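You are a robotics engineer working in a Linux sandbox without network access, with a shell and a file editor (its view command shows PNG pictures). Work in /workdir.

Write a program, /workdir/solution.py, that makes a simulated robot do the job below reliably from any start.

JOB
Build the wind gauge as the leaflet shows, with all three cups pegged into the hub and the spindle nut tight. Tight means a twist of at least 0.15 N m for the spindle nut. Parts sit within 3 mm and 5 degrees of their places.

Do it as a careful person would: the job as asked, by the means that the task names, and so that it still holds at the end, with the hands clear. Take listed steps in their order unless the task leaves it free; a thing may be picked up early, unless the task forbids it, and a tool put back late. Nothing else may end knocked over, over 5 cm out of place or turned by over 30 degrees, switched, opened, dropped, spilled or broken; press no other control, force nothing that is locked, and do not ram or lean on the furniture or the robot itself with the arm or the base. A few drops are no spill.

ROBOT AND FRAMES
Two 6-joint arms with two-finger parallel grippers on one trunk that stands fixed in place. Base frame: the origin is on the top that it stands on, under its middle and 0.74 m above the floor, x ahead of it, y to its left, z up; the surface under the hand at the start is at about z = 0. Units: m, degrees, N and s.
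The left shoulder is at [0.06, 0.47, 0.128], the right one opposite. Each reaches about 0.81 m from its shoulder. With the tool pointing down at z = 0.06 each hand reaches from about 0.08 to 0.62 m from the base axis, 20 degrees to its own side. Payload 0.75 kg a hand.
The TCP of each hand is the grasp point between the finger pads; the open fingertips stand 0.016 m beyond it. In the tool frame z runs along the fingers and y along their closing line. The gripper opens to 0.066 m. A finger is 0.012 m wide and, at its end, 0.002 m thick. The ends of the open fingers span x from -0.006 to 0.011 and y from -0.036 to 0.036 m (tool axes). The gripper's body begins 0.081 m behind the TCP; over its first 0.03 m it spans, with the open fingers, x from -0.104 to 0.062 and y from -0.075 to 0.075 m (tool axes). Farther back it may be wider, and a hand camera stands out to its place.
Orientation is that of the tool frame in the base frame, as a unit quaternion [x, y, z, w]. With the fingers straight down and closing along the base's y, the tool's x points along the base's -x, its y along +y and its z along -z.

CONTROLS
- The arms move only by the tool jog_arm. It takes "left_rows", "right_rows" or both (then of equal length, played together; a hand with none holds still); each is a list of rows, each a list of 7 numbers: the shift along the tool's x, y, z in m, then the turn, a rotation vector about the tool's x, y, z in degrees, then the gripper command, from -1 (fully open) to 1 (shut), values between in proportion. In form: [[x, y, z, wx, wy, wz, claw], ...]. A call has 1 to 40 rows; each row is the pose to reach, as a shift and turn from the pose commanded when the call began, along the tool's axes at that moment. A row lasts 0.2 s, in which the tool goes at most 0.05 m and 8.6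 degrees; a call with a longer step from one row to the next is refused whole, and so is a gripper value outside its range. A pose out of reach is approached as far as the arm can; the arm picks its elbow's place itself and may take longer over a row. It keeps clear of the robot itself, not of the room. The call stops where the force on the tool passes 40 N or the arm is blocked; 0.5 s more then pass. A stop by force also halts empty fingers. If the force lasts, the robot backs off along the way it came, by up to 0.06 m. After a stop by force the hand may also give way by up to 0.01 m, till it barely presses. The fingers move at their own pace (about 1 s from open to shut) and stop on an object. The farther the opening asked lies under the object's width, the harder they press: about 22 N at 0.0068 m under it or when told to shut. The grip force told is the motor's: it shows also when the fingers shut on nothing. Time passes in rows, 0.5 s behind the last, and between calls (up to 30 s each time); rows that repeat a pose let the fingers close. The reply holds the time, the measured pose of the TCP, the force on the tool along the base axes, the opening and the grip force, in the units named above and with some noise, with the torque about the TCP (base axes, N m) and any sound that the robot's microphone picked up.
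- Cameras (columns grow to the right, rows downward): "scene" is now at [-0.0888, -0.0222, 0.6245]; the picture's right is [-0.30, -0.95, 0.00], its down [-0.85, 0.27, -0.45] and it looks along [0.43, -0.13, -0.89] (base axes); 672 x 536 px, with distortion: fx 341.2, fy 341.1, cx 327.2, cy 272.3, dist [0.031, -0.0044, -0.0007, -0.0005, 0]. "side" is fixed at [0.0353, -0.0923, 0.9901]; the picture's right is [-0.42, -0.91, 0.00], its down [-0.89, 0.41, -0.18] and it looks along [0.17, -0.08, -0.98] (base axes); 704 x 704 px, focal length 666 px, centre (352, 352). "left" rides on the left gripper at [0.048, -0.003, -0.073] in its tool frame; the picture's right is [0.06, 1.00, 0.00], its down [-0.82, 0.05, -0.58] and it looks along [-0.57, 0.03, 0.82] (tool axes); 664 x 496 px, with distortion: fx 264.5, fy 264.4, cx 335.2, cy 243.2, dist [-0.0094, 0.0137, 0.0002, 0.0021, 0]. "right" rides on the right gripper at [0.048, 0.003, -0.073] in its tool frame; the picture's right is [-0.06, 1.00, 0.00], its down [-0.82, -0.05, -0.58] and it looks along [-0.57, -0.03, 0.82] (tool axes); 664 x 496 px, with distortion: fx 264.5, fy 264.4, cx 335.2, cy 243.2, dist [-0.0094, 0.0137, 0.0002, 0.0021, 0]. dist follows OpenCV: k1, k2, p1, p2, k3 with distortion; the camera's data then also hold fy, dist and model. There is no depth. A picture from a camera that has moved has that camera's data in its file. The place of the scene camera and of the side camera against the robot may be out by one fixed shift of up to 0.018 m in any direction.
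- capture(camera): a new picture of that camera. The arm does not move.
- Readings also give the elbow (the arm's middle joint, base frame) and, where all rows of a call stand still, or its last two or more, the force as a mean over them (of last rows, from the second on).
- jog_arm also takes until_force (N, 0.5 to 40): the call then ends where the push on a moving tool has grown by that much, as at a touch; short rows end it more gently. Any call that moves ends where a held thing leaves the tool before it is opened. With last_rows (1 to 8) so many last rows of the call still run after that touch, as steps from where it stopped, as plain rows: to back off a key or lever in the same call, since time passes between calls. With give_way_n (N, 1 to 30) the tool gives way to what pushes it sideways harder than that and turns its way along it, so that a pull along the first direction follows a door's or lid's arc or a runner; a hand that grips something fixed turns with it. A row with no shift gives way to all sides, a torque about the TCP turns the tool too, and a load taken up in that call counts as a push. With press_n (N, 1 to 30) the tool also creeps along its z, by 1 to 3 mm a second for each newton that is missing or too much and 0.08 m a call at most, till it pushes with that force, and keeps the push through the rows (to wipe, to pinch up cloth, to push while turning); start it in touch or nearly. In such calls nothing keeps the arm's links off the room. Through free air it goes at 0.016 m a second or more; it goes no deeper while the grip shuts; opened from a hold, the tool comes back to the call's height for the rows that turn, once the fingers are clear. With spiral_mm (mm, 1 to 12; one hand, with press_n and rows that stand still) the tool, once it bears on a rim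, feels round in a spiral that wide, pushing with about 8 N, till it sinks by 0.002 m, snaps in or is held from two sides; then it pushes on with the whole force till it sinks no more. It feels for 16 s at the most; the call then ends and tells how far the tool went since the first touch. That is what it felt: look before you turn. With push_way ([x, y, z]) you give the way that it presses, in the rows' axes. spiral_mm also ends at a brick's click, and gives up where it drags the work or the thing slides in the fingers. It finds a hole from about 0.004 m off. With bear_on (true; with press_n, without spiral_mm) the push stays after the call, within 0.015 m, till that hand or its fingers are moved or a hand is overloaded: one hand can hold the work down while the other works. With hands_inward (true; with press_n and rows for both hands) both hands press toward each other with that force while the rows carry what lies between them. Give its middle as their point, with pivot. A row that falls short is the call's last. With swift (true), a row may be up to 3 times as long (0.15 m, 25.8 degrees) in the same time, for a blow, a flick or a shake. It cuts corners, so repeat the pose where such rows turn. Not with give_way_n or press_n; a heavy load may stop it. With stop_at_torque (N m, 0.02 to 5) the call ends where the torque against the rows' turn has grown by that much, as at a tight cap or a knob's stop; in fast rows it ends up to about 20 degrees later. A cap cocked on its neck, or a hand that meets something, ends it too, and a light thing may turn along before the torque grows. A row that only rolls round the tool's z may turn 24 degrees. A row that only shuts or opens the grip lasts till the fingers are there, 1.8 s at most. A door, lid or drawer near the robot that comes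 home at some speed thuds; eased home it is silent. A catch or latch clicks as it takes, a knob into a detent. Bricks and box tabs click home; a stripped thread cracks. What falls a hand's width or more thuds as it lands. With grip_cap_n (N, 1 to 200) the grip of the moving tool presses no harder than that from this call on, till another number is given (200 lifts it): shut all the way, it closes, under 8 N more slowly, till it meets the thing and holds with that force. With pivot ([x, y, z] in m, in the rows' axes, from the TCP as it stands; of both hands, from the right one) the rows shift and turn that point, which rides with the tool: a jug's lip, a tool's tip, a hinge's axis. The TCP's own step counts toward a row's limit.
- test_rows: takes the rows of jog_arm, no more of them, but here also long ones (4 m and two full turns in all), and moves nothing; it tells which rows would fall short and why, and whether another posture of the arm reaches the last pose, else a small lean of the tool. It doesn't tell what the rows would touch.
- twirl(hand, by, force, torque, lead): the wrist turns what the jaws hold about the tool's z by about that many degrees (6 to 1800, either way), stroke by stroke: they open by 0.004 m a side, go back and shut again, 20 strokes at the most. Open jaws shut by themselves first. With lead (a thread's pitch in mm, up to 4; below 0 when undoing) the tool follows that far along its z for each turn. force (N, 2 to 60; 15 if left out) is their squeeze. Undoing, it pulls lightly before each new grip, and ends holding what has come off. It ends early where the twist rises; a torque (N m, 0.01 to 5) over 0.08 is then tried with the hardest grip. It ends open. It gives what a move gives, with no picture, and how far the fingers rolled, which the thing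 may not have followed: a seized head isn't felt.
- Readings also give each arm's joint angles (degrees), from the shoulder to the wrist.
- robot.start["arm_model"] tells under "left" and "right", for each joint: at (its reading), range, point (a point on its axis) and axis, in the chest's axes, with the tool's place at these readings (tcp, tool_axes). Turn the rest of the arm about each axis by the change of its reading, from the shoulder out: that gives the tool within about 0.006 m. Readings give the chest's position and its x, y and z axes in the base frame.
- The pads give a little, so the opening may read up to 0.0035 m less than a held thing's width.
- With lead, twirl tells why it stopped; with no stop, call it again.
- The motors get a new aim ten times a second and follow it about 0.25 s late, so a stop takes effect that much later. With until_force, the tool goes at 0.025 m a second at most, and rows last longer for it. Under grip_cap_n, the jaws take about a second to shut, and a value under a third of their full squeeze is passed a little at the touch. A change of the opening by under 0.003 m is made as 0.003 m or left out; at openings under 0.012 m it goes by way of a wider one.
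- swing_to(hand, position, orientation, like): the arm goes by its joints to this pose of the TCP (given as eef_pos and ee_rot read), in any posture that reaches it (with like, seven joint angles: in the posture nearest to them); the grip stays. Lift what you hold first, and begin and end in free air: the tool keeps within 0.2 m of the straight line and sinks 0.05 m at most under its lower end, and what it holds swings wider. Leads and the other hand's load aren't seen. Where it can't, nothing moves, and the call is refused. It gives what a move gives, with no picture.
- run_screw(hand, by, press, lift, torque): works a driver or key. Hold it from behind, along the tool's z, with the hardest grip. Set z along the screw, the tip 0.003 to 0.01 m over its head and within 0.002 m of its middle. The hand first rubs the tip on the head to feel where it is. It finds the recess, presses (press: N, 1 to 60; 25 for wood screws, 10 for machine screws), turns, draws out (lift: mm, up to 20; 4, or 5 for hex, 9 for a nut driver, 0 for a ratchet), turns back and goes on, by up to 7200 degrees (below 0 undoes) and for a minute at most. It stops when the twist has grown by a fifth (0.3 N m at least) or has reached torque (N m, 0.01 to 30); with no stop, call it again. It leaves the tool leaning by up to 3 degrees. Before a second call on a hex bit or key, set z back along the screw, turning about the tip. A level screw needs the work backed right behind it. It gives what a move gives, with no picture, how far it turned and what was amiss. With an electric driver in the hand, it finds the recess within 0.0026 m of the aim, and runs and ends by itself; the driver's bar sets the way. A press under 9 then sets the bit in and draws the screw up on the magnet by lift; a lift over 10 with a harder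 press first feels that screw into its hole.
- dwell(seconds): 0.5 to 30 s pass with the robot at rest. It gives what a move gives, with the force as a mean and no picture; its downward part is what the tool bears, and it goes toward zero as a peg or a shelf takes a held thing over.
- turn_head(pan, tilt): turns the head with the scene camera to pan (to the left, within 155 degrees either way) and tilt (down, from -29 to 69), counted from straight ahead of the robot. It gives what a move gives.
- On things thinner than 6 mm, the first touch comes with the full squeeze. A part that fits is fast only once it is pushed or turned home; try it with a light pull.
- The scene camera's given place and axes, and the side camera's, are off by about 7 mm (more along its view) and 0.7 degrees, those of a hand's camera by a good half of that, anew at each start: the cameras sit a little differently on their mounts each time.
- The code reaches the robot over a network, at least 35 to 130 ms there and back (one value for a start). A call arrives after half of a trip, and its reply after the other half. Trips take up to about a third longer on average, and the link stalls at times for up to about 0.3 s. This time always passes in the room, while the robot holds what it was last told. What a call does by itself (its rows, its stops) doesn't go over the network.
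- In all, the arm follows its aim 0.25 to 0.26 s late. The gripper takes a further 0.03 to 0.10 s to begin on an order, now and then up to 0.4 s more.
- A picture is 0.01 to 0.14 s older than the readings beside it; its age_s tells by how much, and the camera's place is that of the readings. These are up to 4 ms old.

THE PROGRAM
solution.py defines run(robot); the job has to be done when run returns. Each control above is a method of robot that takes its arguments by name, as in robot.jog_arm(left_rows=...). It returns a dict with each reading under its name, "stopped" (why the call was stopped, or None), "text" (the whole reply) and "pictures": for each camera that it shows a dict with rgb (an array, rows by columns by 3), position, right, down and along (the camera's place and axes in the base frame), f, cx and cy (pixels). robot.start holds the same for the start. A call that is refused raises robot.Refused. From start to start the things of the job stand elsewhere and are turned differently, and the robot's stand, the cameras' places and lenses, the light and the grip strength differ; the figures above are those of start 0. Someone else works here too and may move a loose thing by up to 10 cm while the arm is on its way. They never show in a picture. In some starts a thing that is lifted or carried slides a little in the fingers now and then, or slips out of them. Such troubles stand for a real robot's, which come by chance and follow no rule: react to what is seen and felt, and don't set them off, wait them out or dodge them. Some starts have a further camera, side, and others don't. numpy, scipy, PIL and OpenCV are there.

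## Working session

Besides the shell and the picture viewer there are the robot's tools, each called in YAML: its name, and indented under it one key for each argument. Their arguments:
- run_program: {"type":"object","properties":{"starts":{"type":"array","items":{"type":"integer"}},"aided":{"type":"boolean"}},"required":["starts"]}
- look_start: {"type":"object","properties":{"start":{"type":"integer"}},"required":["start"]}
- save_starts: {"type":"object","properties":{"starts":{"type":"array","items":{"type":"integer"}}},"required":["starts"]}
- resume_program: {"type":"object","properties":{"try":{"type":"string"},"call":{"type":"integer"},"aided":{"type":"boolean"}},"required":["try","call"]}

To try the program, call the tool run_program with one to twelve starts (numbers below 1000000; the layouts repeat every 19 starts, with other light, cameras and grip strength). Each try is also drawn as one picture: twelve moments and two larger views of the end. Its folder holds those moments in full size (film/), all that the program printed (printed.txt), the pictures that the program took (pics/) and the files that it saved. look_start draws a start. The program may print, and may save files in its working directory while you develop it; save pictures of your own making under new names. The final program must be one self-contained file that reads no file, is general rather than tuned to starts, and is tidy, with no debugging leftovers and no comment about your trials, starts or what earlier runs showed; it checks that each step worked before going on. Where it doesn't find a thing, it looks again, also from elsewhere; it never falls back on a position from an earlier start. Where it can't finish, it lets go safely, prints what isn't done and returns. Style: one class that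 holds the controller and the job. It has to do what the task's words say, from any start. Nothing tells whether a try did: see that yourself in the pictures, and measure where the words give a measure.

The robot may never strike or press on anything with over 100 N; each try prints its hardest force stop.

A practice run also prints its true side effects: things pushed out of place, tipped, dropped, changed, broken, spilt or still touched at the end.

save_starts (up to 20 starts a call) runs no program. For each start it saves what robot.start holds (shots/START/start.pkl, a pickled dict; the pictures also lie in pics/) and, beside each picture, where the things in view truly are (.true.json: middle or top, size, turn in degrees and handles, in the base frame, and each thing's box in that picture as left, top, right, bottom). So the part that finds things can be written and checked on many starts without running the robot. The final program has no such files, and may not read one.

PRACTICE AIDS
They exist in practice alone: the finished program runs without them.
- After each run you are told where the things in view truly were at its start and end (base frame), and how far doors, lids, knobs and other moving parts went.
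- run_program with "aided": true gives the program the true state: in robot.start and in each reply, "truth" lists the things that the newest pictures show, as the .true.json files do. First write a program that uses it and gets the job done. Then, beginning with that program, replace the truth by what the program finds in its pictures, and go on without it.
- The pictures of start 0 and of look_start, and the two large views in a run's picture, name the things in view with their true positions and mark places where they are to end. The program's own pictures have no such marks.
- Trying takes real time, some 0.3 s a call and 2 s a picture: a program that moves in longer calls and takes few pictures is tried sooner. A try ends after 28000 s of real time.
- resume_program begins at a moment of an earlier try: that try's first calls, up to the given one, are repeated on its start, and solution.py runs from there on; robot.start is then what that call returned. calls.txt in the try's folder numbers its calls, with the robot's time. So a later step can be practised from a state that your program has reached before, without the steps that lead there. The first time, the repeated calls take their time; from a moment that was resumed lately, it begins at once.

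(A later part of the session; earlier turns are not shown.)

```bash
cd /workdir; cat src/e_seeing* src/f_planning*
```

```text
    # ------------------------------------------------------------ seeing

    def look(self, arm):
        """A view from a hand's camera."""
        view = make_view(self.robot.capture(camera=arm.hand)['pictures'][arm.hand])
        view.arm, view.read, view.opening = arm, arm.read, arm.opening
        return self.placed(view)

    @staticmethod
    def placed(view):
        arm = view.arm
        view.T = tool_at(arm.hand, view.read + arm.offset) @ arm.mount
        view.blockers = [(FINGER, inv(arm.mount) @ F) for F in fingers(view.opening)]
        return view

    def look_from(self, arm, q):
        self.travel(arm, q)
        self.set_jaws(arm, OPEN)
        self.jog(arm, [arm.aim] * 2)
        return self.look(arm)

    def look_at(self, point, earlier=(), slant=30, away=0.11):
        """A close view of a point, at about that slant and from another side than the earlier views."""
        options, points = [], self.obstacles()
        for arm in self.arms.values():
            toward = heading(point - shoulder(arm.hand))
            for side, lean, roll in grid([0, -45, 45], [0, 20, 40, 60], np.arange(0, 360, 45)):
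                R = down(toward + side, lean) @ about(Z, roll)
                T = pose(R, point - R @ [-0.01, 0, away])
                eye = apply(T, arm.mount[:3, 3])
                cost = ((angle(eye - point, Z) - slant) / 12) ** 2 + 3 * arm.parked + 0.5 * norm(rotvec(R @ self.tool(arm)[:3, :3].T))
                cost += sum(short_of(45, angle(eye - point, v.T[:3, 3] - point)) / 3 for v in earlier)
                options.append((cost + self.whim(), arm, T, eye))
        best = np.inf, None, None
        for cost, arm, T, eye in sorted(options, key=lambda o: o[0]):
            if cost < best[0]:
                aside = point + 0.02 * np.array([X, Y, -X, -Y])
                cost += 2 * sum(hits(t.shape, apply(inv(t.T), eye), apply(inv(t.T), aside), 5 * MM, 0.7).sum() for t in self.things)
                more, q = self.effort(arm, [T], points, OPEN, best[0] - cost)
                if q is not None and np.all(self.clearance(arm, q, points, OPEN) > [0.02, 0.015, 0.045]):
                    best = cost + more, arm, q
        if best[1] is None:
            raise Setback('no hand can get a view there')
        return self.look_from(*best[1:])

    def whim(self):
        """A chance cost that makes plans vary after setbacks."""
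        return self.dice.random() * min(self.setbacks, 4)

    def blockers(self, view, thing):
        """What may hide a thing in a view."""
        held = {id(arm.held): self.tool(arm) @ arm.hold for arm in self.arms.values() if arm.held}
        return view.blockers + [(t.shape, inv(view.T) @ held.get(id(t), t.T)) for t in self.things if t is not thing]

    def refine(self, thing, T, views, spread, reaches=(6, 4, 3, 2, 2), axes=np.eye(3)):
        """Fits a thing's pose; spread is in mm and degrees along the axes. Gives the pose and the share of the outline found."""
        frame = pose(axes, apply(T, thing.shape.middle))
        at = lambda x: frame @ nudge(x) @ inv(frame) @ T
        in_stand = thing.kind == 'cup' and tilt(T) < 15 and T[2, 3] < 0.025
        terms = [(v, thing.shape, lambda x, v=v: inv(v.T) @ at(x), self.blockers(v, thing) + [(CUP_STAND, inv(v.T) @ T)] * bool(in_stand))
                 for v in views]
        x, share = fit_edges(terms, np.array(spread) * np.repeat([MM, DEG], 3), reaches, len(views) - 1)
        return at(x), share

    def scores(self, thing, views, poses, shifts, blur=1.5):
        """For each pose and each shift of it: how well the thing's colours fill its outline in the views."""
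        return np.mean([[contrasts(v, thing.shape, inv(v.T) @ T, shifts @ v.T[:3, :3], self.blockers(v, thing), blur) for T in poses]
                        for v in views], axis=0)

    def search(self, thing, views, poses, shifts, blur=1.5):
        """The poses, each shifted to where it scores best, with that score; the best first."""
        scores = self.scores(thing, views, poses, shifts, blur)
        return sorted([(row.max(), shift(shifts[row.argmax()]) @ T) for row, T in zip(scores, poses)], key=lambda f: -f[0])

    # ------------------------------------------------------------ calibration

    def scene_views(self):
        """Views from the head, turned to several sides, with both arms out of the way."""
        for pan in (-12, 25, -45):
            self.park(self.left)
            self.park(self.right)
            self.note(self.robot.turn_head(pan=pan, tilt=58))
            view = make_view(self.robot.capture(camera='scene')['pictures']['scene'])
            view.T = shift(self.scene_shift) @ view.T
            yield view

    def find_foot(self):
        """Finds the foot from the head; what is built on it is taken to have gone with it."""
        foot = self.foot or Record(kind='foot', shape=SHAPES['foot'], T=np.eye(4), fitted=True)
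        for view in self.scene_views():
            for spot in spots(view, 'green', 0.055)[:3]:
                T = self.search(foot, [view], [shift(spot * [1, 1, 0])], grid(span(24, 3), span(24, 3), [0]) * MM)[0][1]
                T, share = self.refine(foot, T, [view], (8, 8, 0.1, 1, 1, 0.01), (4, 3, 2, 2))
                if share > 0.5:
                    if not self.foot:
                        self.foot = foot
                        self.things.append(foot)
                    self.move_gauge(shift((T[:3, 3] - foot.T[:3, 3]) * [1, 1, 0]))
                    return self.find_leaflet(view)
        raise Setback('the foot is not to be seen')

    def find_leaflet(self, view):
        """Finds the leaflet's stand behind the foot, for the arms to keep clear of it."""
        self.things = [t for t in self.things if t.kind != 'leaflet']
        leaflet = Record(kind='leaflet', shape=SHAPES['leaflet'], fitted=False)
        poses = [pose(about(Z, yaw), self.foot.T[:3, 3] + 0.18 * X) for yaw in span(15, 3)]
        score, T = self.search(leaflet, [view], poses, grid(span(120, 5), span(200, 5), [0]) * MM, 2.5)[0]
        leaflet.T, share = self.refine(leaflet, T, [view], (8, 8, 0.1, 0.1, 0.1, 3), (6, 4, 3, 2))
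        log_fit('leaflet', leaflet, [view], share, score)
        self.things.append(leaflet)

    def move_gauge(self, M):
        for thing in self.things:
            if thing.fitted:
                thing.T = M @ thing.T

    @staticmethod
    def fit_mount(arm, views):
        """Finds where the camera truly sits on the hand from the outlines of the fingers."""
        shifts = grid(span(10, 1.5), span(10, 1.5), span(17, 2.5)) * MM
        score = sum(contrasts(v, FINGER, inv(arm.mount) @ F, shifts @ arm.mount[:3, :3], blur=3) for v in views for F in fingers(v.opening))
        mount = shift(-shifts[score.argmax()]) @ arm.mount
        terms = [(v, FINGER, lambda x, F=F: inv(nudge(x) @ mount) @ F, ()) for v in views for F in fingers(v.opening)]
        arm.mount = nudge(fit_edges(terms, [4 * MM] * 3 + [0.1 * DEG] * 3, (8, 5, 3, 3, 3))[0]) @ mount

    def fit_offsets(self):
        """Finds the joint offsets with which all sightings agree on one upright foot."""
        def errors(x):
            rows = []
            for arm, read, seen in self.sightings:
                T = tool_at(arm.hand, read + x[2:].reshape(2, 6)[int(arm is self.right)]) @ seen
                rows += [(apply(T, 0.05 * Z) - [*x[:2], 0.05]) / (0.5 * MM), T[:2, 2] / (0.3 * DEG)]
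            return np.concatenate(rows + [x[2:] / np.tile([1.5, 1, 1, 4, 3, 4], 2) / DEG])

        fit = least_squares(errors, np.r_[self.foot.T[:2, 3], self.left.offset, self.right.offset], loss='soft_l1', x_scale=0.01)
        self.foot.T, self.left.offset, self.right.offset = shift([*fit.x[:2], 0]), fit.x[2:8], fit.x[8:]
        return fit.fun[:-12]

    def calibrate(self):
        """Looks at the foot from several sides with each hand, to learn where the hands and cameras truly are."""
        self.sightings, self.scene_shift = [], np.zeros(3)
        self.find_foot()
        from_head = self.foot.T[:3, 3]
        for arm in (self.left, self.right):
            views, toward = [], heading(from_head - shoulder(arm.hand))
            for side, lean, roll in ((0, 10, 0), (-25, 25, 70), (0, 20, 140), (25, 25, -70), (0, 65, -90), (0, 65, 90)):
                for more in (0, 10, 20, 30):
                    R = down(toward + side, lean + more) @ about(Z, roll)
                    q = posture_near(arm.hand, pose(R, from_head + 0.07 * Z - R @ [-0.035, 0, 0.16]), self.joints(arm) * [1, 1, 1, 0, 1, 1])
                    if q is not None and abs(q[4]) > 12 * DEG and np.all(self.clearance(arm, q, self.obstacles(), OPEN) > [0.035, 0.035, 0.07]):
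                        views.append(self.look_from(arm, q))
                        break
            self.fit_mount(arm, views)
            for view in map(self.placed, views):
                T = self.search(self.foot, [view], [self.foot.T], grid(span(48, 4), span(48, 4), span(16, 8)) * MM, 3)[0][1]
                T, share = self.refine(self.foot, T, [view], (10, 10, 10, 5, 5, 0.01), (12, 8, 5, 3, 2, 2))
                log('sighting', arm.hand, share)
                if share > 0.7:
                    self.sightings.append((arm, view.read, arm.mount @ inv(view.T) @ T))
            if sum(s[0] is arm for s in self.sightings) < 3:
                raise Setback(f'the {arm.hand} hand did not get to see the foot well')
        r = self.fit_offsets()
        log('cal', len(self.sightings), np.sqrt(np.mean(r.reshape(-1, 5) ** 2, 0)), self.foot.T[:2, 3] / MM, self.left.offset / DEG, self.right.offset / DEG)
        self.scene_shift = self.foot.T[:3, 3] - from_head
        self.parts('leaflet', False)[0].T[:3, 3] += self.scene_shift

    # ------------------------------------------------------------ finding the parts

    def overviews(self):
        yield from self.scene_views()
        for x, y in ((0.42, -0.1), (0.42, 0.2), (0.2, 0.2), (0.2, -0.1), (0.25, -0.4), (0.42, -0.4), (0.25, -0.6), (0.05, -0.2), (0.05, 0.2)):
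            with suppress(Setback):
                yield self.look_at(np.array([x, y, 0]), slant=10, away=0.23)

    def survey(self):
        """Looks for the parts whose places are not known."""
        lacks = lambda kind: sum(t.kind == kind for t in self.things) < PARTS[kind].count
        missed, views = [], self.overviews()
        while any(map(lacks, PARTS)) and (view := next(views, None)):
            for kind in filter(lacks, PARTS):
                patience = len(missed) + 4
                for spot in spots(view, SHAPES[kind].colour, PARTS[kind].radius):
                    known = any(hits(shape, inv(T)[:3, 3], apply(inv(view.T @ T), [spot]), 0.007, 1.1)[0] for shape, T in self.blockers(view, self.foot))
                    if lacks(kind) and not known and len(missed) < patience and sum(k == kind and norm(p - spot) < 0.04 for k, p in missed) < 2:
                        if not self.inspect(kind, spot, view):
                            missed.append((kind, spot))

    def inspect(self, kind, spot, overview):
        """Looks closely whether a part lies at a spot, and how."""
        thing = Record(kind=kind, shape=SHAPES[kind], fitted=False)
        poses = [pose(R, np.r_[spot[:2] - (R @ thing.shape.heart)[:2], -(thing.shape.V @ R[2]).min()]) for R in PARTS[kind].rests]
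        try:
            views = [self.look_at(spot)]
            score, T = self.search(thing, views, poses, grid(span(33, 3), span(33, 3), [6]) * MM, 2.5)[0]
            log('glance', kind, spot / MM, score)
            if score < 0.12:
                return False
            heart = apply(T, thing.shape.heart)
            views.append(self.look_at(apply(T, thing.shape.middle), views, away=0.06 + 2 * PARTS[kind].radius))
        except Setback:
            return False
        found = self.search(thing, views, [shift((heart - spot) * [1, 1, 0]) @ T for T in poses], grid(span(12, 2), span(12, 2), [-1, 4, 9, 14, 19]) * MM, 2)
        tilts = [round(tilt(T)) for _, T in found]
        fits = [self.refine(thing, T, views, (4, 4, 4, 8, 8, 10)) for i, (_, T) in enumerate(found) if tilts[:i].count(tilts[i]) < 2]
        thing.T, share = max(fits, key=lambda fit: fit[1])
        if kind != 'cup' and np.sin(tilt(thing.T) * DEG) < 0.35 * BOARD_TOP / thing.shape.V[:, 0].max() and tilt(thing.T) < 90:
            thing.T, share = self.refine(thing, stood_up(thing.T, thing.shape.middle), views, (4, 4, 4, 0.01, 0.01, 10), (3, 2, 2))
        log_fit('inspect', thing, views, share, [round(f[1], 2) for f in fits], round(found[0][0], 2))
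        if share < 0.6 or any(t.kind == kind and norm(apply(t.T, t.shape.middle) - apply(thing.T, t.shape.middle)) < 0.01 for t in self.things):
            return False
        self.things.append(thing)
        self.note_board(thing, overview)
        return True

    def note_board(self, thing, view):
        """The hub on its pin and a cup in its socket tell where their boards are, with the other pin and sockets."""
        if view is None or thing.kind not in ('hub', 'cup') or tilt(thing.T) > 8 or not 0.004 < thing.T[2, 3] < 0.018:
            return
        frame = pose(about(Z, heading(thing.T[:3, 0])), thing.T[:3, 3] * [1, 1, 0])
        if thing.kind == 'hub':
            frames, middle = [frame @ pose(R) for R in THIRDS], [0.01, 0.005, 0]
            posts = [lathe(*[(4, z) for z in (12, 18, 24)], n=6) + [x, y, 0] for x, y in ((0, 0), (46, -84))]
        else:
            frames, middle = [frame], [0.04, -0.0115, 0]
            posts = [grid(span(10, 5), span(10, 5) + y, (15, 22, 29)) for y in (-95, 0, 95)]
        board = Record(kind='board', shape=SHAPES['board'])
        frame = max(frames, key=lambda F: self.refine(board, F @ shift(middle), [view], (10, 10, 0.1, 0.1, 0.1, 2), (9, 6, 4, 2, 2))[1])
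        if not self.ground(frame[:3, 3]):
            self.boards.append(frame @ shift(middle))
            self.fixtures.append(apply(frame, np.vstack(posts) * MM))
    # ------------------------------------------------------------ planning

    def spin(self, degrees):
        """A turn about the spindle."""
        return self.foot.T @ pose(about(Z, degrees)) @ inv(self.foot.T)

    def rotor(self):
        return self.parts('hub', True) + self.parts('cup', True)

    def free_sockets(self):
        hub, *cups = self.rotor()
        return [hub.T @ S for S in SOCKETS if all(norm(cup.T[:2, 3] - (hub.T @ S)[:2, 3]) > 0.012 for cup in cups)]

    def seats(self, thing, turns=(0,)):
        """The poses that a part may take on the gauge after a turn of the rotor, with what is then in the way."""
        if thing.kind != 'cup':
            points = self.obstacles(thing)
            return [Record(T=self.foot.T @ pose(about(Z, yaw), PARTS[thing.kind].seat * Z), turn=0, points=points) for yaw in range(0, 360, 15)]
        still, rotor = self.obstacles(thing, *self.rotor()), np.vstack([apply(t.T, t.shape.cloud) for t in self.rotor()])
        return [Record(T=self.spin(by) @ T, turn=by, points=np.vstack([still, apply(self.spin(by), rotor)]))
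                for by in turns for T in self.free_sockets()]

    @staticmethod
    def way_in(kind, T, hold):
        """The tool's poses for putting a held part at T: where the camera sees that place, over it, there, and leaving."""
        there = T @ inv(hold)
        if kind == 'cup':
            return [shift(0.04 * Z + 0.018 * T[:3, 0]) @ there, shift(0.024 * Z) @ there, there, there @ shift(-0.05 * Z)]
        over = shift((SPINDLE_TIP + 0.02 - T[2, 3]) * Z) @ there
        return [shift(-0.04 * unit(there[:3, 0] * [1, 1, 0])) @ over, over, shift(0.002 * Z) @ there, over]

    def best_seat(self, arm, kind, hold, seats):
        """The cost, the first posture and the seat with which a part so held is best put on."""
        best = np.inf, None, None
        for seat in seats if hold[2, 2] < 0.2 else ():
            extra = 2 * (seat.turn != 0) + abs(seat.turn) / 200 + self.whim() / 2
            cost, q = self.effort(arm, self.way_in(kind, seat.T, hold)[:4 if kind == 'cup' else 3], seat.points, wide(PARTS[kind].width), best[0] - extra)
            if q is not None:
                best = cost + extra, q, seat
        return best

    def picks(self, thing, points):
        """The ways to pick up a part, the best first."""
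        found, worst = [], np.inf
        for grasp in grasps(thing.kind):
            T = thing.T @ grasp.T
            for arm in self.arms.values() if T[2, 2] < -0.55 or T[2, 3] > 0.07 else ():
                path = [T @ shift(-0.07 * Z), T @ shift(-0.03 * Z), T, shift(0.03 * Z) @ T]
                own = grasp.cost + (angle(T[:3, 2], -Z) / 35) ** 2 + self.whim()
                more, q = self.effort(arm, path, points, wide(grasp.width), worst - own)
                if q is not None:
                    found.append(Record(cost=own + more, arm=arm, thing=thing, grasp=grasp, q=q, seat=None, total=np.inf))
                    worst = min(worst, own + more + 12)
        return sorted(found, key=lambda pick: pick.cost)

    def plan(self, thing, turns=(0,)):
        """The best way to pick up a part; its seat is None where it cannot be put on from that hold."""
        picks, seats, known = self.picks(thing, self.obstacles(thing)), self.seats(thing, turns), {}
        for pick in picks:
            hold = inv(pick.grasp.T)
            key = pick.arm.hand, *np.round(hold[:3, 0 if thing.kind == 'cup' else 2:3], 2).ravel()
            if key not in known and pick.cost < min(p.total for p in picks):
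                known[key] = self.best_seat(pick.arm, thing.kind, hold, seats)
            more, _, pick.seat = known.get(key, (np.inf, None, None))
            pick.total = pick.cost + more
        return min(picks, key=lambda pick: pick.total, default=None)

    def free_places(self, arm):
        """Flat, empty places within an arm's easy reach and beyond the rotor's, the nearest first."""
        P = grid(np.arange(0.14, 0.5, 0.03), np.arange(-0.6, 0.6, 0.03), [0])
        points, reach = self.obstacles(), norm((P - shoulder(arm.hand))[:, :2])
        room = np.min(norm(P[:, None, :2] - points[::3, :2]), axis=1)
        size = np.ptp(arm.held.shape.V[:, 0]) / 2
        cost = (norm(P - self.tool(arm)[:3, 3] * [1, 1, 0]) + 6 * short_of(size + 0.04, room) + 6 * short_of(0.18 + size, norm(P - self.foot.T[:3, 3]))
                + 4 * short_of(0.25, reach) + 4 * short_of(reach, 0.48) + 0.4 * (self.ground(P, size + 0.015) != self.ground(P, -size - 0.015)))
        P[:, 2] = self.ground(P)
        return P[np.argsort(cost)]
```

```bash
cd /workdir; cat src/g_handling* src/h_job*
```

```text
    # ------------------------------------------------------------ handling the parts

    def pick(self, plan):
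        """Goes to a part, correcting its place on the way, and lifts it."""
        arm, thing, grasp = plan.arm, plan.thing, plan.grasp
        back = lambda distance: thing.T @ grasp.T @ shift(-distance * Z)
        self.travel(arm, plan.q)
        self.forget(thing)
        for distance, opening, reach in ((0.07, OPEN, 14), (0.03, wide(grasp.width), 3)):
            self.set_jaws(arm, opening)
            self.settle(arm, back(distance), distance / 25)
            view = self.look(arm)
            T = self.search(thing, [view], [thing.T], grid(span(reach, 1), span(reach, 1), [0]) * MM)[0][1]
            lean = 2 if tilt(T) > 0.5 else 0.01
            T, share = self.refine(thing, T, [view], (2, 2, 0.6, lean, lean, 4), (4, 3, 2, 2))
            log_fit('pick', thing, [view], share, gap(thing.T, T) * U, T=T)
            if share < 0.52:
                raise Setback(f'the {thing.kind} is no longer where it was')
            thing.T = T
        self.settle(arm, back(0.012), 0.8 * MM, 4)
        self.settle(arm, back(0), 1.2 * MM, 2)
        log('at grasp', gap(back(0), self.tool(arm)) * U)
        self.grip(arm, grasp.width)
        self.things.append(thing)
        arm.held, arm.hold = thing, inv(self.tool(arm)) @ thing.T
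        arm.hold[1, 3] -= apply(arm.hold @ grasp.T, PAD)[1]
        on_spindle = thing.kind != 'cup' and norm(thing.T[:2, 3] - self.foot.T[:2, 3]) < 0.015
        self.slide(arm, shift(max(0.03, on_spindle * (SPINDLE_TIP + 0.015 - thing.T[2, 3])) * Z) @ self.tool(arm), 0.03)
        self.sight_load(arm, self.look(arm))

    def sight_load(self, arm, view):
        """Sees how the held part sits in the fingers."""
        thing, tool = arm.held, self.tool(arm)
        fit = lambda T: self.refine(thing, T, [view], (1.5, 0.4, 0.8, 1, 3, 1), (5, 3, 2, 2), tool[:3, :3])
        T, share = fit(tool @ arm.hold)
        if share < 0.8:
            swung = [tool @ shift(PAD) @ pose(about(Y, a)) @ shift(-PAD) @ arm.hold for a in span(30, 5)]
            found = self.search(thing, [view], swung, grid(span(9, 1), [0], span(7, 1)) * MM @ tool[:3, :3].T)
            T, share = max([(T, share + 0.1)] + [fit(T) for _, T in found[:3]], key=lambda f: f[1])
        log_fit('load', thing, [view], share, gap(arm.hold, inv(tool) @ T) * U, T=T)
        if share > 0.5:
            arm.hold = inv(tool) @ T

    def let_go(self, arm, leave):
        thing, arm.held = arm.held, None
        thing.T = self.tool(arm) @ arm.hold
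        self.set_jaws(arm, wide(arm.opening))
        self.slide(arm, leave)

    def set_aside(self, arm):
        """Puts the held part down in a free place: the right way up, or else on its side, or else upside down."""
        thing, points, best = arm.held, self.obstacles(), (np.inf, None, None)
        up = arm.hold[:3, :3] @ (BOWL_UP[2] if thing.kind == 'cup' else Z)
        rests = ((0, 0), (170, 5)) if thing.kind == 'cup' else ((0, 0), (86, 25), (180, 50))
        for rank, place in enumerate(self.free_places(arm)[:8]):
            for yaw, lean in grid(np.arange(0, 360, 30), span(65, 5)):
                R = down(yaw, lean)
                corners = apply(arm.hold, thing.shape.V) @ R.T
                T = pose(R, place - np.r_[(corners.min(0) + corners.max(0))[:2] / 2, corners[:, 2].min() - 1.5 * MM])
                own = rank + min(cost + ((angle(R @ up, Z) - rest) / 8) ** 2 for rest, cost in rests) + self.whim()
                if own < best[0]:
                    cost, q = self.effort(arm, [shift(0.06 * Z) @ T, T, T @ shift(-0.05 * Z)], points, wide(arm.opening), best[0] - own)
                    best = best if q is None else (own + cost, q, T)
        _, q, T = best
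        if q is None:
            raise Setback(f'there is no place to put the {thing.kind} down')
        self.travel(arm, q)
        self.sight_load(arm, self.look(arm))
        corners = apply(T @ arm.hold, thing.shape.V)
        T = shift((1.5 * MM - np.min(corners[:, 2] - self.ground(corners, 0))) * Z) @ T
        self.settle(arm, shift(0.012 * Z) @ T, 1.5 * MM, 3)
        self.settle(arm, T, 1.2 * MM, 2)
        self.let_go(arm, T @ shift(-0.05 * Z))
        self.forget(thing)
        self.inspect(thing.kind, apply(thing.T, thing.shape.heart), None)

    def lower(self, arm, goal, height, enough):
        """Lowers the tool from that height over the goal, feeling round where the part bears on a rim. Gives the height left."""
        start, felt = height, 0
        while height > 0:
            height = max(height - (3 * MM if start - height < 0.032 or height < 0.008 else 6 * MM), 0)
            self.slide(arm, shift(height * Z) @ goal, 0.02)
            left = self.tool(arm)[2, 3] - goal[2, 3]
            if left > max(height + 2.8 * MM, enough):
                log('blocked', left / MM, height / MM)
                if felt == 2:
                    break
                felt += 1
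                self.jog(arm, [arm.aim] * 2, press_n=6, spiral_mm=4, push_way=(-arm.aim[2, :3]).tolist())
                height = self.tool(arm)[2, 3] - goal[2, 3]
                log('felt', gap(goal, self.tool(arm)) * U)
                if height > left - 1.5 * MM:
                    break
                goal = shift(gap(goal, self.tool(arm))[:3] * [1, 1, 0]) @ goal
        return self.tool(arm)[2, 3] - goal[2, 3]

    def put_on(self, arm):
        """Lowers the held part onto the spindle or into a socket, and lets go of it there."""
        thing = arm.held
        rim = PARTS['hub'].seat + 0.0203 if thing.kind == 'cup' else SPINDLE_TIP
        for _ in range(3):
            _, q, seat = self.best_seat(arm, thing.kind, arm.hold, self.seats(thing))
            if seat is None:
                break
            self.travel(arm, q)
            self.settle(arm, self.way_in(thing.kind, seat.T, arm.hold)[0], 2 * MM, 3)
            view = self.look(arm)
            self.sight_load(arm, view)
            aside, over, there, leave = self.way_in(thing.kind, self.sight_gauge([view]) @ seat.T, arm.hold)
            there, height = shift((PARTS[thing.kind].seat + 0.5 * MM - (there @ arm.hold)[2, 3]) * Z) @ there, rim + 4 * MM - PARTS[thing.kind].seat
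            self.settle(arm, over, 1.5 * MM, 3)
            self.settle(arm, shift(height * Z) @ there, 0.4 * MM)
            log_truth('over', arm)
            enough = 3.2 * MM if thing.kind in ('cup', 'nut') else 5 * MM
            left = self.lower(arm, there, height, enough)
            log('lowered', thing.kind, left / MM)
            if left < enough:
                self.let_go(arm, leave)
                return self.forget(thing)
            self.slide(arm, over, 0.03)
            self.slide(arm, aside)
        self.set_aside(arm)
        raise Setback(f'the {thing.kind} would not go on')

    # ------------------------------------------------------------ checking the gauge

    def sight_gauge(self, views):
        """Corrects the place of the gauge and the turn of its rotor. Gives the move that this makes of the rotor."""
        rotor, top = self.rotor(), pose(None, apply(self.foot.T, 0.11 * Z))
        seen = [t for t in self.things if t.fitted and t.kind in ('foot', 'bearing', 'hub', 'cap')]
        whole = lambda x: top @ nudge(np.r_[x[:5], 0]) @ inv(top)
        own = lambda x, t: self.spin(x[5] / DEG * (t.kind == 'hub')) @ t.T
        terms = [(v, t.shape, lambda x, v=v, t=t: inv(v.T) @ whole(x) @ own(x, t), self.blockers(v, t)) for t in seen for v in views]
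        x, share = fit_edges(terms, np.array([1.5, 1.5, 0.8, 0.4, 0.4, 5]) * np.repeat([MM, DEG], 3), (7, 5, 3, 2, 2), len(views) - 1)
        log_fit('gauge', None, views, share, x * U)
        if share < 0.45:
            raise Setback('the gauge is not where it was')
        M = shift(x[:3] * [1, 1, 0]) @ self.spin(x[5] / DEG)
        for thing in rotor:
            thing.T = self.spin(x[5] / DEG) @ thing.T
        self.move_gauge(shift(x[:3] * [1, 1, 0]))
        return M

    def view_gauge(self, toward=None):
        """Looks at the gauge from two sides, and finds it and the turn of its rotor anew."""
        point = apply(self.foot.T, 0.11 * Z)
        views = []
        for _ in range(2):
            views.append(self.look_at(point if toward is None else (point + toward) / 2, views, slant=42, away=0.13))
        best = self.search(self.foot, views, [self.foot.T], grid(span(30, 2), span(30, 2), [0]) * MM)[0][1]
        if norm(gap(self.foot.T, best)[:3]) > 3 * MM:
            self.move_gauge(best @ inv(self.foot.T))
        rotor, turns = self.rotor(), span(180, 3)
        if rotor:
            self.things = [t for t in self.things if t.kind not in ('hub', 'cup') or not t.fitted]
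            turns = turns[np.abs(turns) <= (60 if len(rotor) in (1, 4) else 180)]
            score = sum(self.scores(t, views, [self.spin(by) @ t.T for by in turns], np.zeros((1, 3)))[:, 0] for t in rotor)
            M = self.spin(turns[np.argmax(score - np.abs(turns) / 3000)])
            log('rotor turned', turns[np.argmax(score - np.abs(turns) / 3000)], score.max())
            for thing in rotor:
                thing.T = M @ thing.T
            self.things += rotor
        self.sight_gauge(views)
        return views

    def confirm(self, kind, views):
        """Looks for a further part of this kind on the gauge. It counts as fitted only where it sits right."""
        thing = Record(kind=kind, shape=SHAPES[kind], fitted=False)
        if kind == 'cup':
            seats, shifts = self.free_sockets(), grid(span(4, 2), span(4, 2), np.arange(-4, 20, 2))
        else:
            seats = [self.foot.T @ pose(about(Z, yaw), PARTS[kind].seat * Z) for yaw in range(0, 120 if kind == 'hub' else 1, 6)]
            shifts = grid([0], [0], np.arange(-8, (SPINDLE_TIP - PARTS[kind].seat) / MM + 1))
        score, T = self.search(thing, views, seats, shifts * MM)[0]
        thing.T, share = self.refine(thing, T, views, (1, 1, 2, 3, 3, 5), (5, 3, 2, 2))
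        seat = min(seats, key=lambda S: norm(gap(S, thing.T) * [1, 1, 0, 0, 0, 0.01]))
        off = gap(seat, thing.T)
        log_fit('confirm', thing, views, share, round(score, 2), off * U)
        if score < 0.2 or share < 0.5:
            return False
        thing.fitted = bool(norm(off[:2]) < 3 * MM and off[2] < 2.7 * MM and (tilt(thing.T) < 7 or kind in ('bearing', 'nut')))
        if thing.fitted:
            thing.T = seat @ pose(about(Z, off[5] / DEG * (kind == 'hub')), off[2] * Z * (kind == 'nut'))
        self.things.append(thing)
        return True

    # ------------------------------------------------------------ turning about the spindle

    def reach_down(self, tips, yaws, by, opening, pivot=0.0):
        """Brings a hand down over the spindle, its fingertips at that height, at one of the yaws from which it can roll on by so much."""
        best, points = (np.inf,), self.obstacles(*self.rotor())
        for arm in self.arms.values():
            for yaw in yaws:
                path = [pose(down(yaw - a), apply(self.foot.T, (tips + 0.016) * Z)) @ shift(-pivot * X) for a in np.linspace(0, by, 9)]
                path.insert(0, shift((SPINDLE_TIP + 0.025 - tips) * Z) @ path[0])
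                cost, q = self.effort(arm, path, points, opening, best[0])
                best = best if q is None else (cost, arm, q, *path[:2])
        if len(best) == 1:
            raise Setback('no hand reaches straight down to the spindle')
        _, arm, q, above, T = best
        self.travel(arm, q)
        self.set_jaws(arm, opening)
        self.settle(arm, above, 1.5 * MM, 3)
        self.settle(arm, shift(0.008 * Z) @ T, 0.8 * MM, 4)
        self.settle(arm, T, 0.8 * MM, 3)
        return arm, T

    def back_off(self, arm, distance):
        """Draws the hand back along its fingers, or straight up with a load, as far as the arm reaches."""
        way = Z if arm.held else -self.tool(arm)[:3, 2]
        goals = [shift(d * way) @ self.tool(arm) for d in np.arange(distance, 0, -0.01)]
        goal = next((T for T in goals if (q := posture_near(arm.hand, T, self.joints(arm))) is not None
                     and np.abs(q - self.joints(arm)).max() < 50 * DEG), None)
        if goal is not None:
            self.slide(arm, goal, 0.04)

    def turn_rotor(self, degrees):
        """Turns the rotor by the hub's boss."""
        width = PARTS['hub'].width
        yaws = [heading(T[:3, 0]) + side for T in self.free_sockets() for side in (-90, 90)]
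        arm, _ = self.reach_down(PARTS['hub'].seat + 0.0255, yaws, -degrees, wide(width), PAD[0])
        self.grip(arm, width)
        self.roll(arm, -degrees, PAD[0])
        for thing in self.rotor():
            thing.T = self.spin(degrees) @ thing.T
        self.set_jaws(arm, wide(width))
        self.back_off(arm, 0.06)
        self.view_gauge()

    def tighten(self):
        """Runs the nut down stroke by stroke, then turns it on in small steps till the twist is high enough."""
        width = PARTS['nut'].width
        opening = wide(width)
        arm, T = self.reach_down(0.142, range(0, 360, 5), STROKE, opening)
        friction, twists = [], []
        for _ in range(6):
            self.roll(arm, 3)
            friction.append(arm.twist)
        log('friction', friction)
        first = self.joints(arm)[5] - 18 * DEG
        for _ in range(20):
            self.roll(arm, (first - self.joints(arm)[5]) / DEG)
            self.settle(arm, T, 0.8 * MM, 3)
            self.grip(arm, width)
            self.slide(arm, shift(-1.5 * MM * Z) @ self.tool(arm))
            seated = self.roll(arm, STROKE, stop_at_torque=0.05)['stopped']
            log_truth('stroke', arm, seated, arm.twist)
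            self.set_jaws(arm, opening)
            if seated:
                self.roll(arm, (first - self.joints(arm)[5]) / DEG)
                self.settle(arm, T @ shift(-PAD[0] * X), 0.6 * MM)
                self.grip(arm, width)
                twists.append(self.feel_twist(arm, np.mean(friction[1:])))
                self.set_jaws(arm, opening)
                if twists[-1] >= FIRM or np.sum(np.array(twists) > (TIGHT + FIRM) / 2 - 0.01) >= 3:
                    break
        self.back_off(arm, 0.04)
        if max(twists, default=0) < TIGHT:
            raise Setback('the nut does not come tight')
        self.forget(self.parts('nut', True)[0])
        if not self.confirm('nut', self.view_gauge()) or self.things[-1].T[2, 3] > 0.1412:
            raise Setback('the nut is not down on the cap')
        self.tight = True

    def feel_twist(self, arm, friction):
        """Turns on in small steps till the twist is firm. Gives the highest twist felt."""
        felt = []
        while len(felt) < 2 or len(felt) < 12 and np.mean(felt[-2:]) < FIRM:
            self.roll(arm, 2.5, PAD[0])
            felt.append(arm.twist - friction)
        log_truth('twist', arm, felt)
        return np.max(np.convolve(felt, [0.5, 0.5], 'valid'))
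    # ------------------------------------------------------------ the job

    def undone(self):
        """The kinds of the parts still to be fitted, in the leaflet's order."""
        return [kind for i, kind in enumerate(ORDER) if ORDER[:i + 1].count(kind) > len(self.parts(kind, True))]

    def make_room(self, first):
        """Moves the parts that the finished rotor would keep a hand from, but for the one that is fitted first."""
        rotor = apply(self.foot.T, lathe(*[(r, z) for r in (60, 90, 116) for z in (96, 120, 145)], n=60) * MM)
        for thing in [t for t in self.things if t.kind in PARTS and not t.fitted and t is not first and norm(t.T[:2, 3] - self.foot.T[:2, 3]) < 0.24]:
            points = self.obstacles(thing)
            now, later = self.picks(thing, points), self.picks(thing, np.vstack([points, rotor]))
            log('room', thing.kind, now and now[0].cost, later and later[0].cost)
            if now and (not later or later[0].cost > now[0].cost + 6):
                self.pick(now[0])
                self.set_aside(now[0].arm)

    def fit(self, kind):
        """Takes one step toward fitting a part of this kind."""
        self.survey()
        if not self.parts(kind, False):
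            raise Setback(f'the {kind} is not to be seen')
        thing = min(self.parts(kind, False), key=lambda t: norm(t.T[:2, 3] - self.foot.T[:2, 3]) + (tilt(t.T) < 45) + self.whim() / 10)
        if kind == 'cup' and not self.parts('cup', True) and not self.setbacks:
            self.make_room(thing)
        plan = self.plan(thing, span(150, 15))
        if plan and plan.seat and plan.seat.turn:
            self.turn_rotor(plan.seat.turn)
            plan = self.plan(thing)
        if plan is None:
            if self.parts('cup', True) and self.free_sockets():
                self.turn_rotor(50)
            self.forget(thing)
            raise Setback(f'no hand can get at the {kind}')
        log('plan', kind, plan.arm.hand, plan.cost, plan.total, plan.q / DEG, plan.grasp.T[:3, 2])
        self.pick(plan)
        if plan.seat is None:
            self.set_aside(plan.arm)
            raise Setback(f'the {kind} had to be put down for a better hold')
        self.put_on(plan.arm)
        if not (self.confirm(kind, self.view_gauge(apply(thing.T, thing.shape.middle))) and self.things[-1].fitted):
            raise Setback(f'the {kind} does not sit right')

    def free_hands(self):
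        """Takes the hands out of the work and puts down what they hold."""
        for arm in self.arms.values():
            if not arm.parked:
                if not arm.held and arm.claw == 1 and arm.opening > 3 * MM:
                    self.set_jaws(arm, min(arm.opening + 0.016, OPEN))
                self.back_off(arm, 0.08)
                if arm.held:
                    self.set_aside(arm)

    def recover(self):
        """Finds out how things stand after a setback."""
        self.free_hands()
        if self.calibrated:
            try:
                views = self.view_gauge()
            except Setback:
                self.find_foot()
                views = self.view_gauge()
            for kind in self.undone()[:1]:
                if sum(t.kind == kind for t in self.things) < PARTS[kind].count:
                    self.confirm(kind, views)

    def build(self):
        troubled, total = False, 0
        while not self.tight and self.setbacks < 8 and total < 25:
            try:
                if troubled:
                    self.recover()
                    troubled = False
                if not self.calibrated:
                    self.calibrate()
                    self.calibrated = True
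                    self.survey()
                elif self.undone():
                    self.fit(self.undone()[0])
                else:
                    self.tighten()
                self.setbacks = 0
                log_state(self)
            except (Setback, self.robot.Refused) as why:
                print('Setback:', why)
                troubled, total, self.setbacks = True, total + 1, self.setbacks + 1
        self.finish()

    def finish(self):
        """Lets go, takes the hands clear and tells how the job stands."""
        try:
            if not self.tight:
                self.free_hands()
            for arm in self.arms.values():
                self.park(arm)
        except (Setback, self.robot.Refused) as why:
            print('The hands could not be taken clear:', why)
        if self.tight:
            print('The wind gauge is built and its nut is tight.')
        else:
            print('Not done:', ', '.join([f'fitting the {kind}' for kind in self.undone()] + ['tightening the nut']))


def run(robot):
    WindGaugeBuilder(robot).build()
```

```bash
cd /workdir; cat build.py harness.py off.py ed.py lg.sh crop.py; ls runs | tail -30
```

```text
"""build.py final | dev [stop=N] [from=run:call] [ex=script.py]: concatenates src into solution.py."""
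import sys, glob, base64, zlib, re
parts = [open(f).read().strip('\n') for f in sorted(glob.glob('/workdir/src/*.py'))]
text = parts[0]
for p in parts[1:]:
    text += ('\n\n' if p.startswith('    ') else '\n\n\n') + p
text += '\n'
opt = dict(a.split('=') for a in sys.argv[2:])
if sys.argv[1] == 'final':
    text = re.sub(r'^ *log(_\w+)?\(.*\n', '', text, flags=re.M)
else:
    text += f"STOP = {opt.get('stop')}\n"
    if 'from' in opt:
        run, call = opt['from'].split(':')
        d = glob.glob(f'/workdir/runs/{run}*/state{call}.pkl')[0]
        text += f"STATE = {base64.b64encode(zlib.compress(open(d, 'rb').read()))!r}\nSTATE_CALL = {call}\n"
    text += open('/workdir/harness.py').read()
    if 'ex' in opt: text += open(opt['ex']).read()
open('/workdir/solution.py', 'w').write(text)
compile(text, 'solution.py', 'exec')
print(len(text.split('\n')), 'lines')


# ---- development only
import pickle, base64, zlib, traceback, time
np.set_printoptions(precision=1, suppress=True, linewidth=200)
U = np.array([1e3] * 3 + [57.3] * 3)
NAMES = {'wind gauge foot': 'foot', 'rotor hub': 'hub', 'wind cup': 'cup', 'rain cap': 'cap', 'spindle nut': 'nut', 'ball bearing': 'bearing', 'wind gauge leaflet': 'leaflet'}
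B = None
LOG = open('log.txt', 'w')
class Spy:
    def __init__(self, robot):
        self.r, self.start, self.Refused, self.n, self.last, self.truth = robot, robot.start, robot.Refused, 0, robot.start, robot.start.get('truth')
    def __getattr__(self, name):
        def f(**k):
            self.n += 1
            try: r = getattr(self.r, name)(**k)
            except self.Refused as e:
                self.n -= 1; log('REFUSED', name, str(e)[:300], k if name != 'jog_arm' else ''); raise
            if 'clock' in r: self.last = r
            if r.get('truth'): self.truth = r['truth']
            extra = [l for l in r['text'].split('\n') if not l.startswith(('left_', 'right_', 'clock', 'chest', 'head', 'left joints', 'right joints', 'stops so far')) and l.strip()] if name != 'capture' else []
            if extra: log('TEXT', name, ' | '.join(extra)[:300])
            if 'clock' in r:
                for h in SIDE:
                    if r[h + '_contact_force'][2] > 17 or norm(r[h + '_contact_force']) > 27: log('FORCE', name, h, r[h + '_contact_force'])
            return r
        return f
def fmt(a):
    if isinstance(a, list): return '[' + ' '.join(map(fmt, a)) + ']'
    if isinstance(a, np.floating): a = float(a)
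    if isinstance(a, float): return f'{a:.2f}'
    return str(a)
def log(*a):
    print(B.robot.n if B else 0, *map(fmt, a), file=LOG, flush=True)
def truth_of(kind, p):
    c = [th for th in (B.robot.truth or []) if NAMES.get(th['name']) == kind]
    return min(c, key=lambda th: norm(np.array(th['centre']) - p), default=None)
def centre(thing, T):
    c = thing.shape.middle.copy()
    if thing.kind == 'hub': c[:2] = 0
    return apply(T, c)
def log_fit(tag, thing, views, share, *more, T=None):
    err = ''
    if thing is not None:
        T = thing.T if T is None else T
        th = truth_of(thing.kind, centre(thing, T))
        err = f'{thing.kind} at {centre(thing, T) / MM} tilt {tilt(T):.0f}'
        if th: err += f" err {(centre(thing, T) - th['centre']) / MM} t{th['tilt']}"
    log(tag, err, 'share', float(share), *more)
    for i, v in enumerate(views): overlay(B, v, f'{tag}{i}', thing, T)
def log_truth(tag, arm, *more):
    if B.robot.truth:
        B.robot.truth = B.robot.r.capture(camera='scene').get('truth'); B.robot.n += 1
    out = []
    for kind in ([arm.held.kind] if arm.held else ['nut']) + ['foot']:
        th = truth_of(kind, B.tool(arm)[:3, 3])
        if th: out.append((kind, th['centre'], th['yaw'], th['tilt']))
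    log(tag, B.tool(arm)[:3, 3] / MM, *more, *out)
def overlay(b, view, name, thing=None, T=None):
    items = [(t, b.tool(a) @ a.hold if (a := next((a for a in b.arms.values() if a.held is t), None)) else t.T) for t in b.things if t is not thing]
    if thing is not None: items.append((thing, T))
    im = np.clip(255 * (np.maximum(view.rgb[..., ::-1], 0) / 255) ** 0.7, 0, 255).astype(np.uint8)
    im = cv2.resize(im, None, fx=2, fy=2, interpolation=cv2.INTER_CUBIC)
    items += [(Record(shape=SHAPES['board']), Tb) for Tb in b.boards]
    for t, T in items:
        l = outline(view, t.shape, inv(view.T) @ T, b.blockers(view, t))
        for p, o in zip(l.uv, l.outer):
            cv2.circle(im, tuple((((p + 0.5) * 2 - 0.5) * 16).astype(int)), 14, ((0, 255, 255) if o else (255, 255, 0)) if t is thing or thing is None else (255, 0, 255), -1, cv2.LINE_AA, 4)
    cv2.putText(im, f'{b.robot.n} {name}', (330, 60), 0, 1.0, (255, 0, 0), 2)
    cv2.imwrite(f'o{b.robot.n:04d}_{name}.jpg', im, [1, 85])
def log_state(b):
    d = {k: v for k, v in b.__dict__.items() if k != 'robot'}
    shapes = [t.shape for t in b.things]
    for t in b.things: t.shape = None
    pickle.dump(d, open(f'state{b.robot.n}.pkl', 'wb'))
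    for t, s in zip(b.things, shapes): t.shape = s
    log('snapshot', b.undone(), 'clock', b.robot.last.get('clock'), 'cpu', time.process_time())
    if STOP is not None and len(b.undone()) <= STOP: raise SystemExit
_look = WindGaugeBuilder.look
def look(self, arm):
    v = _look(self, arm)
    pickle.dump(dict(T=v.T, K=v.K, dist=v.dist, rgb=cv2.imencode('.png', np.clip(v.rgb, 0, 255).astype(np.uint8))[1], hand=arm.hand, read=v.read, offset=arm.offset, mount=arm.mount, opening=v.opening, truth=self.robot.truth), open(f'view{self.robot.n}.pkl', 'wb'))
    return v
WindGaugeBuilder.look = look
_print = print
def restore(robot):
    b = WindGaugeBuilder.__new__(WindGaugeBuilder)
    b.__dict__.update(pickle.loads(zlib.decompress(base64.b64decode(STATE))))
    b.robot = Spy(robot); b.robot.n = STATE_CALL
    for t in b.things: t.shape = SHAPES[t.kind]
    if 'clock' in robot.start: b.note(robot.start)
    return b
_init = Setback.__init__
Setback.__init__ = lambda self, *a: (log('SETBACK', *a), _init(self, *a))[1]
def run(robot):
    global B
    B = restore(robot) if 'STATE' in globals() else WindGaugeBuilder(Spy(robot))
    try: (globals().get('experiment') or WindGaugeBuilder.build)(B)
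    except SystemExit: pass
    except Exception: print(traceback.format_exc()[-900:]); log(traceback.format_exc())
"""Offline access to the whole program: off.load(run, call) gives a builder from a snapshot; off.view(run, n) a saved view."""
import glob, pickle, re, numpy as np, cv2
parts = [open(f).read().strip('\n') for f in sorted(glob.glob('/workdir/src/*.py'))]
text = parts[0]
for p in parts[1:]:
    text += ('\n\n' if p.startswith('    ') else '\n\n\n') + p
def log(*a):
    if VERBOSE: print("  ", *a)
def log_fit(tag, thing, views, share, *a, **k): log(tag, round(share, 2), *[np.round(x, 2).tolist() for x in a])
def log_truth(*a): pass
VERBOSE = True
exec(text, globals())
np.set_printoptions(precision=1, suppress=True, linewidth=200)
U = np.array([1e3] * 3 + [57.3] * 3)
NAMES = {'wind gauge foot': 'foot', 'rotor hub': 'hub', 'wind cup': 'cup', 'rain cap': 'cap', 'spindle nut': 'nut', 'ball bearing': 'bearing'}
def folder(run): return min(glob.glob(f'/workdir/runs/{run}*'), key=len)
def load(run, call=None):
    if call is None: call = min(int(re.findall(r'state(\d+)', f)[0]) for f in glob.glob(folder(run) + '/state*.pkl'))
    b = WindGaugeBuilder.__new__(WindGaugeBuilder)
    b.__dict__.update(pickle.load(open(f'{folder(run)}/state{call}.pkl', 'rb')))
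    for t in b.things: t.shape = SHAPES[t.kind]
    return b
def view(run, n):
    d = pickle.load(open(f'{folder(run)}/view{n}.pkl', 'rb'))
    v = Record(**d, maps={}); v.rgb = cv2.imdecode(d['rgb'], 1).astype(np.float32)
    v.blockers = [(FINGER, inv(v.mount) @ F) for F in fingers(v.opening)]
    v.tool = v.T @ inv(v.mount)
    return v
def zoom(v, items, point, half=40, k=6, blockers=None):
    c = project(v, apply(inv(v.T), point)).astype(int) - half
    im = np.clip(255 * (np.maximum(v.rgb[..., ::-1], 0) / 255) ** 0.6, 0, 255).astype(np.uint8)
    im = cv2.warpAffine(im, np.float32([[k, 0, -(c[0] - 0.5) * k - 0.5], [0, k, -(c[1] - 0.5) * k - 0.5]]), (2 * half * k,) * 2, flags=cv2.INTER_CUBIC)
    for shape, T in items:
        l = outline(v, shape, inv(v.T) @ T, v.blockers if blockers is None else blockers)
        for p, o in zip(l.uv, l.outer):
            cv2.circle(im, tuple((((p - c + 0.5) * k - 0.5) * 16).astype(int)), 20, (0, 255, 255) if o else (255, 255, 0), -1, cv2.LINE_AA, 4)
    return im
import glob
def sub(f,a,b,n=1):
    f=glob.glob(f'/workdir/src/{f}_*.py')[0] if len(f)==1 else f
    s=open(f).read(); assert s.count(a)>=1,(f,a); assert n!=1 or s.count(a)==1,(f,a,s.count(a)); open(f,'w').write(s.replace(a,b))
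def method(f,name,new):
    """Replaces a whole method or function."""
    import re
    f=glob.glob(f'/workdir/src/{f}_*.py')[0]; s=open(f).read()
    m=re.search(r'^((?: *@\w+\n)?)( *)def '+name+r'\(.*?\n(?=\n+\2\S|\n+[^ \n]|\n*\Z)',s,flags=re.S|re.M); assert m,name
    open(f,'w').write(s[:m.start()]+new.lstrip('\n')+s[m.end():] if new.strip() else s[:m.start()]+s[m.end():].lstrip('\n'))
#!/bin/bash
# lg.sh RUN START [pattern to drop]
grep -v -E " (${3:-way|sighting|glance|pick|at grasp|shut|resync|stroke|gauge|rotor turned|snapshot|friction}) " /workdir/runs/$1_start$2/log.txt | sed -E "s/; the commanded pose.*//; s/\('foot'.*//; s/ \| stopped in row 2.*//" | cut -c1-${W:-150}
import sys, cv2, numpy as np
from mont import mont
ims=[]
for f in sys.argv[3:]:
    im=cv2.imread(f); c=im[60:620,330:1010].copy(); cv2.putText(c,f.split('/')[-2][3:]+' '+f.split('/')[-1][1:-4],(5,545),0,0.8,(255,255,255),2); ims.append(c)
mont(ims,'v/a.jpg',int(sys.argv[1]),float(sys.argv[2]))
007_start5
008_start0
009_start0
010_start0
011_start0
012_start0
013_start0
014_start0
015_start0
016_start0
017_start0
018_start0
019_start0
020_start0
021_start0
022_start0
023_start0
023_start15
023_start5
023_start8
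024_start0
025_start0
026_start1
026_start15
026_start2
026_start3
026_start4
026_start6
026_start7
026_start8
```

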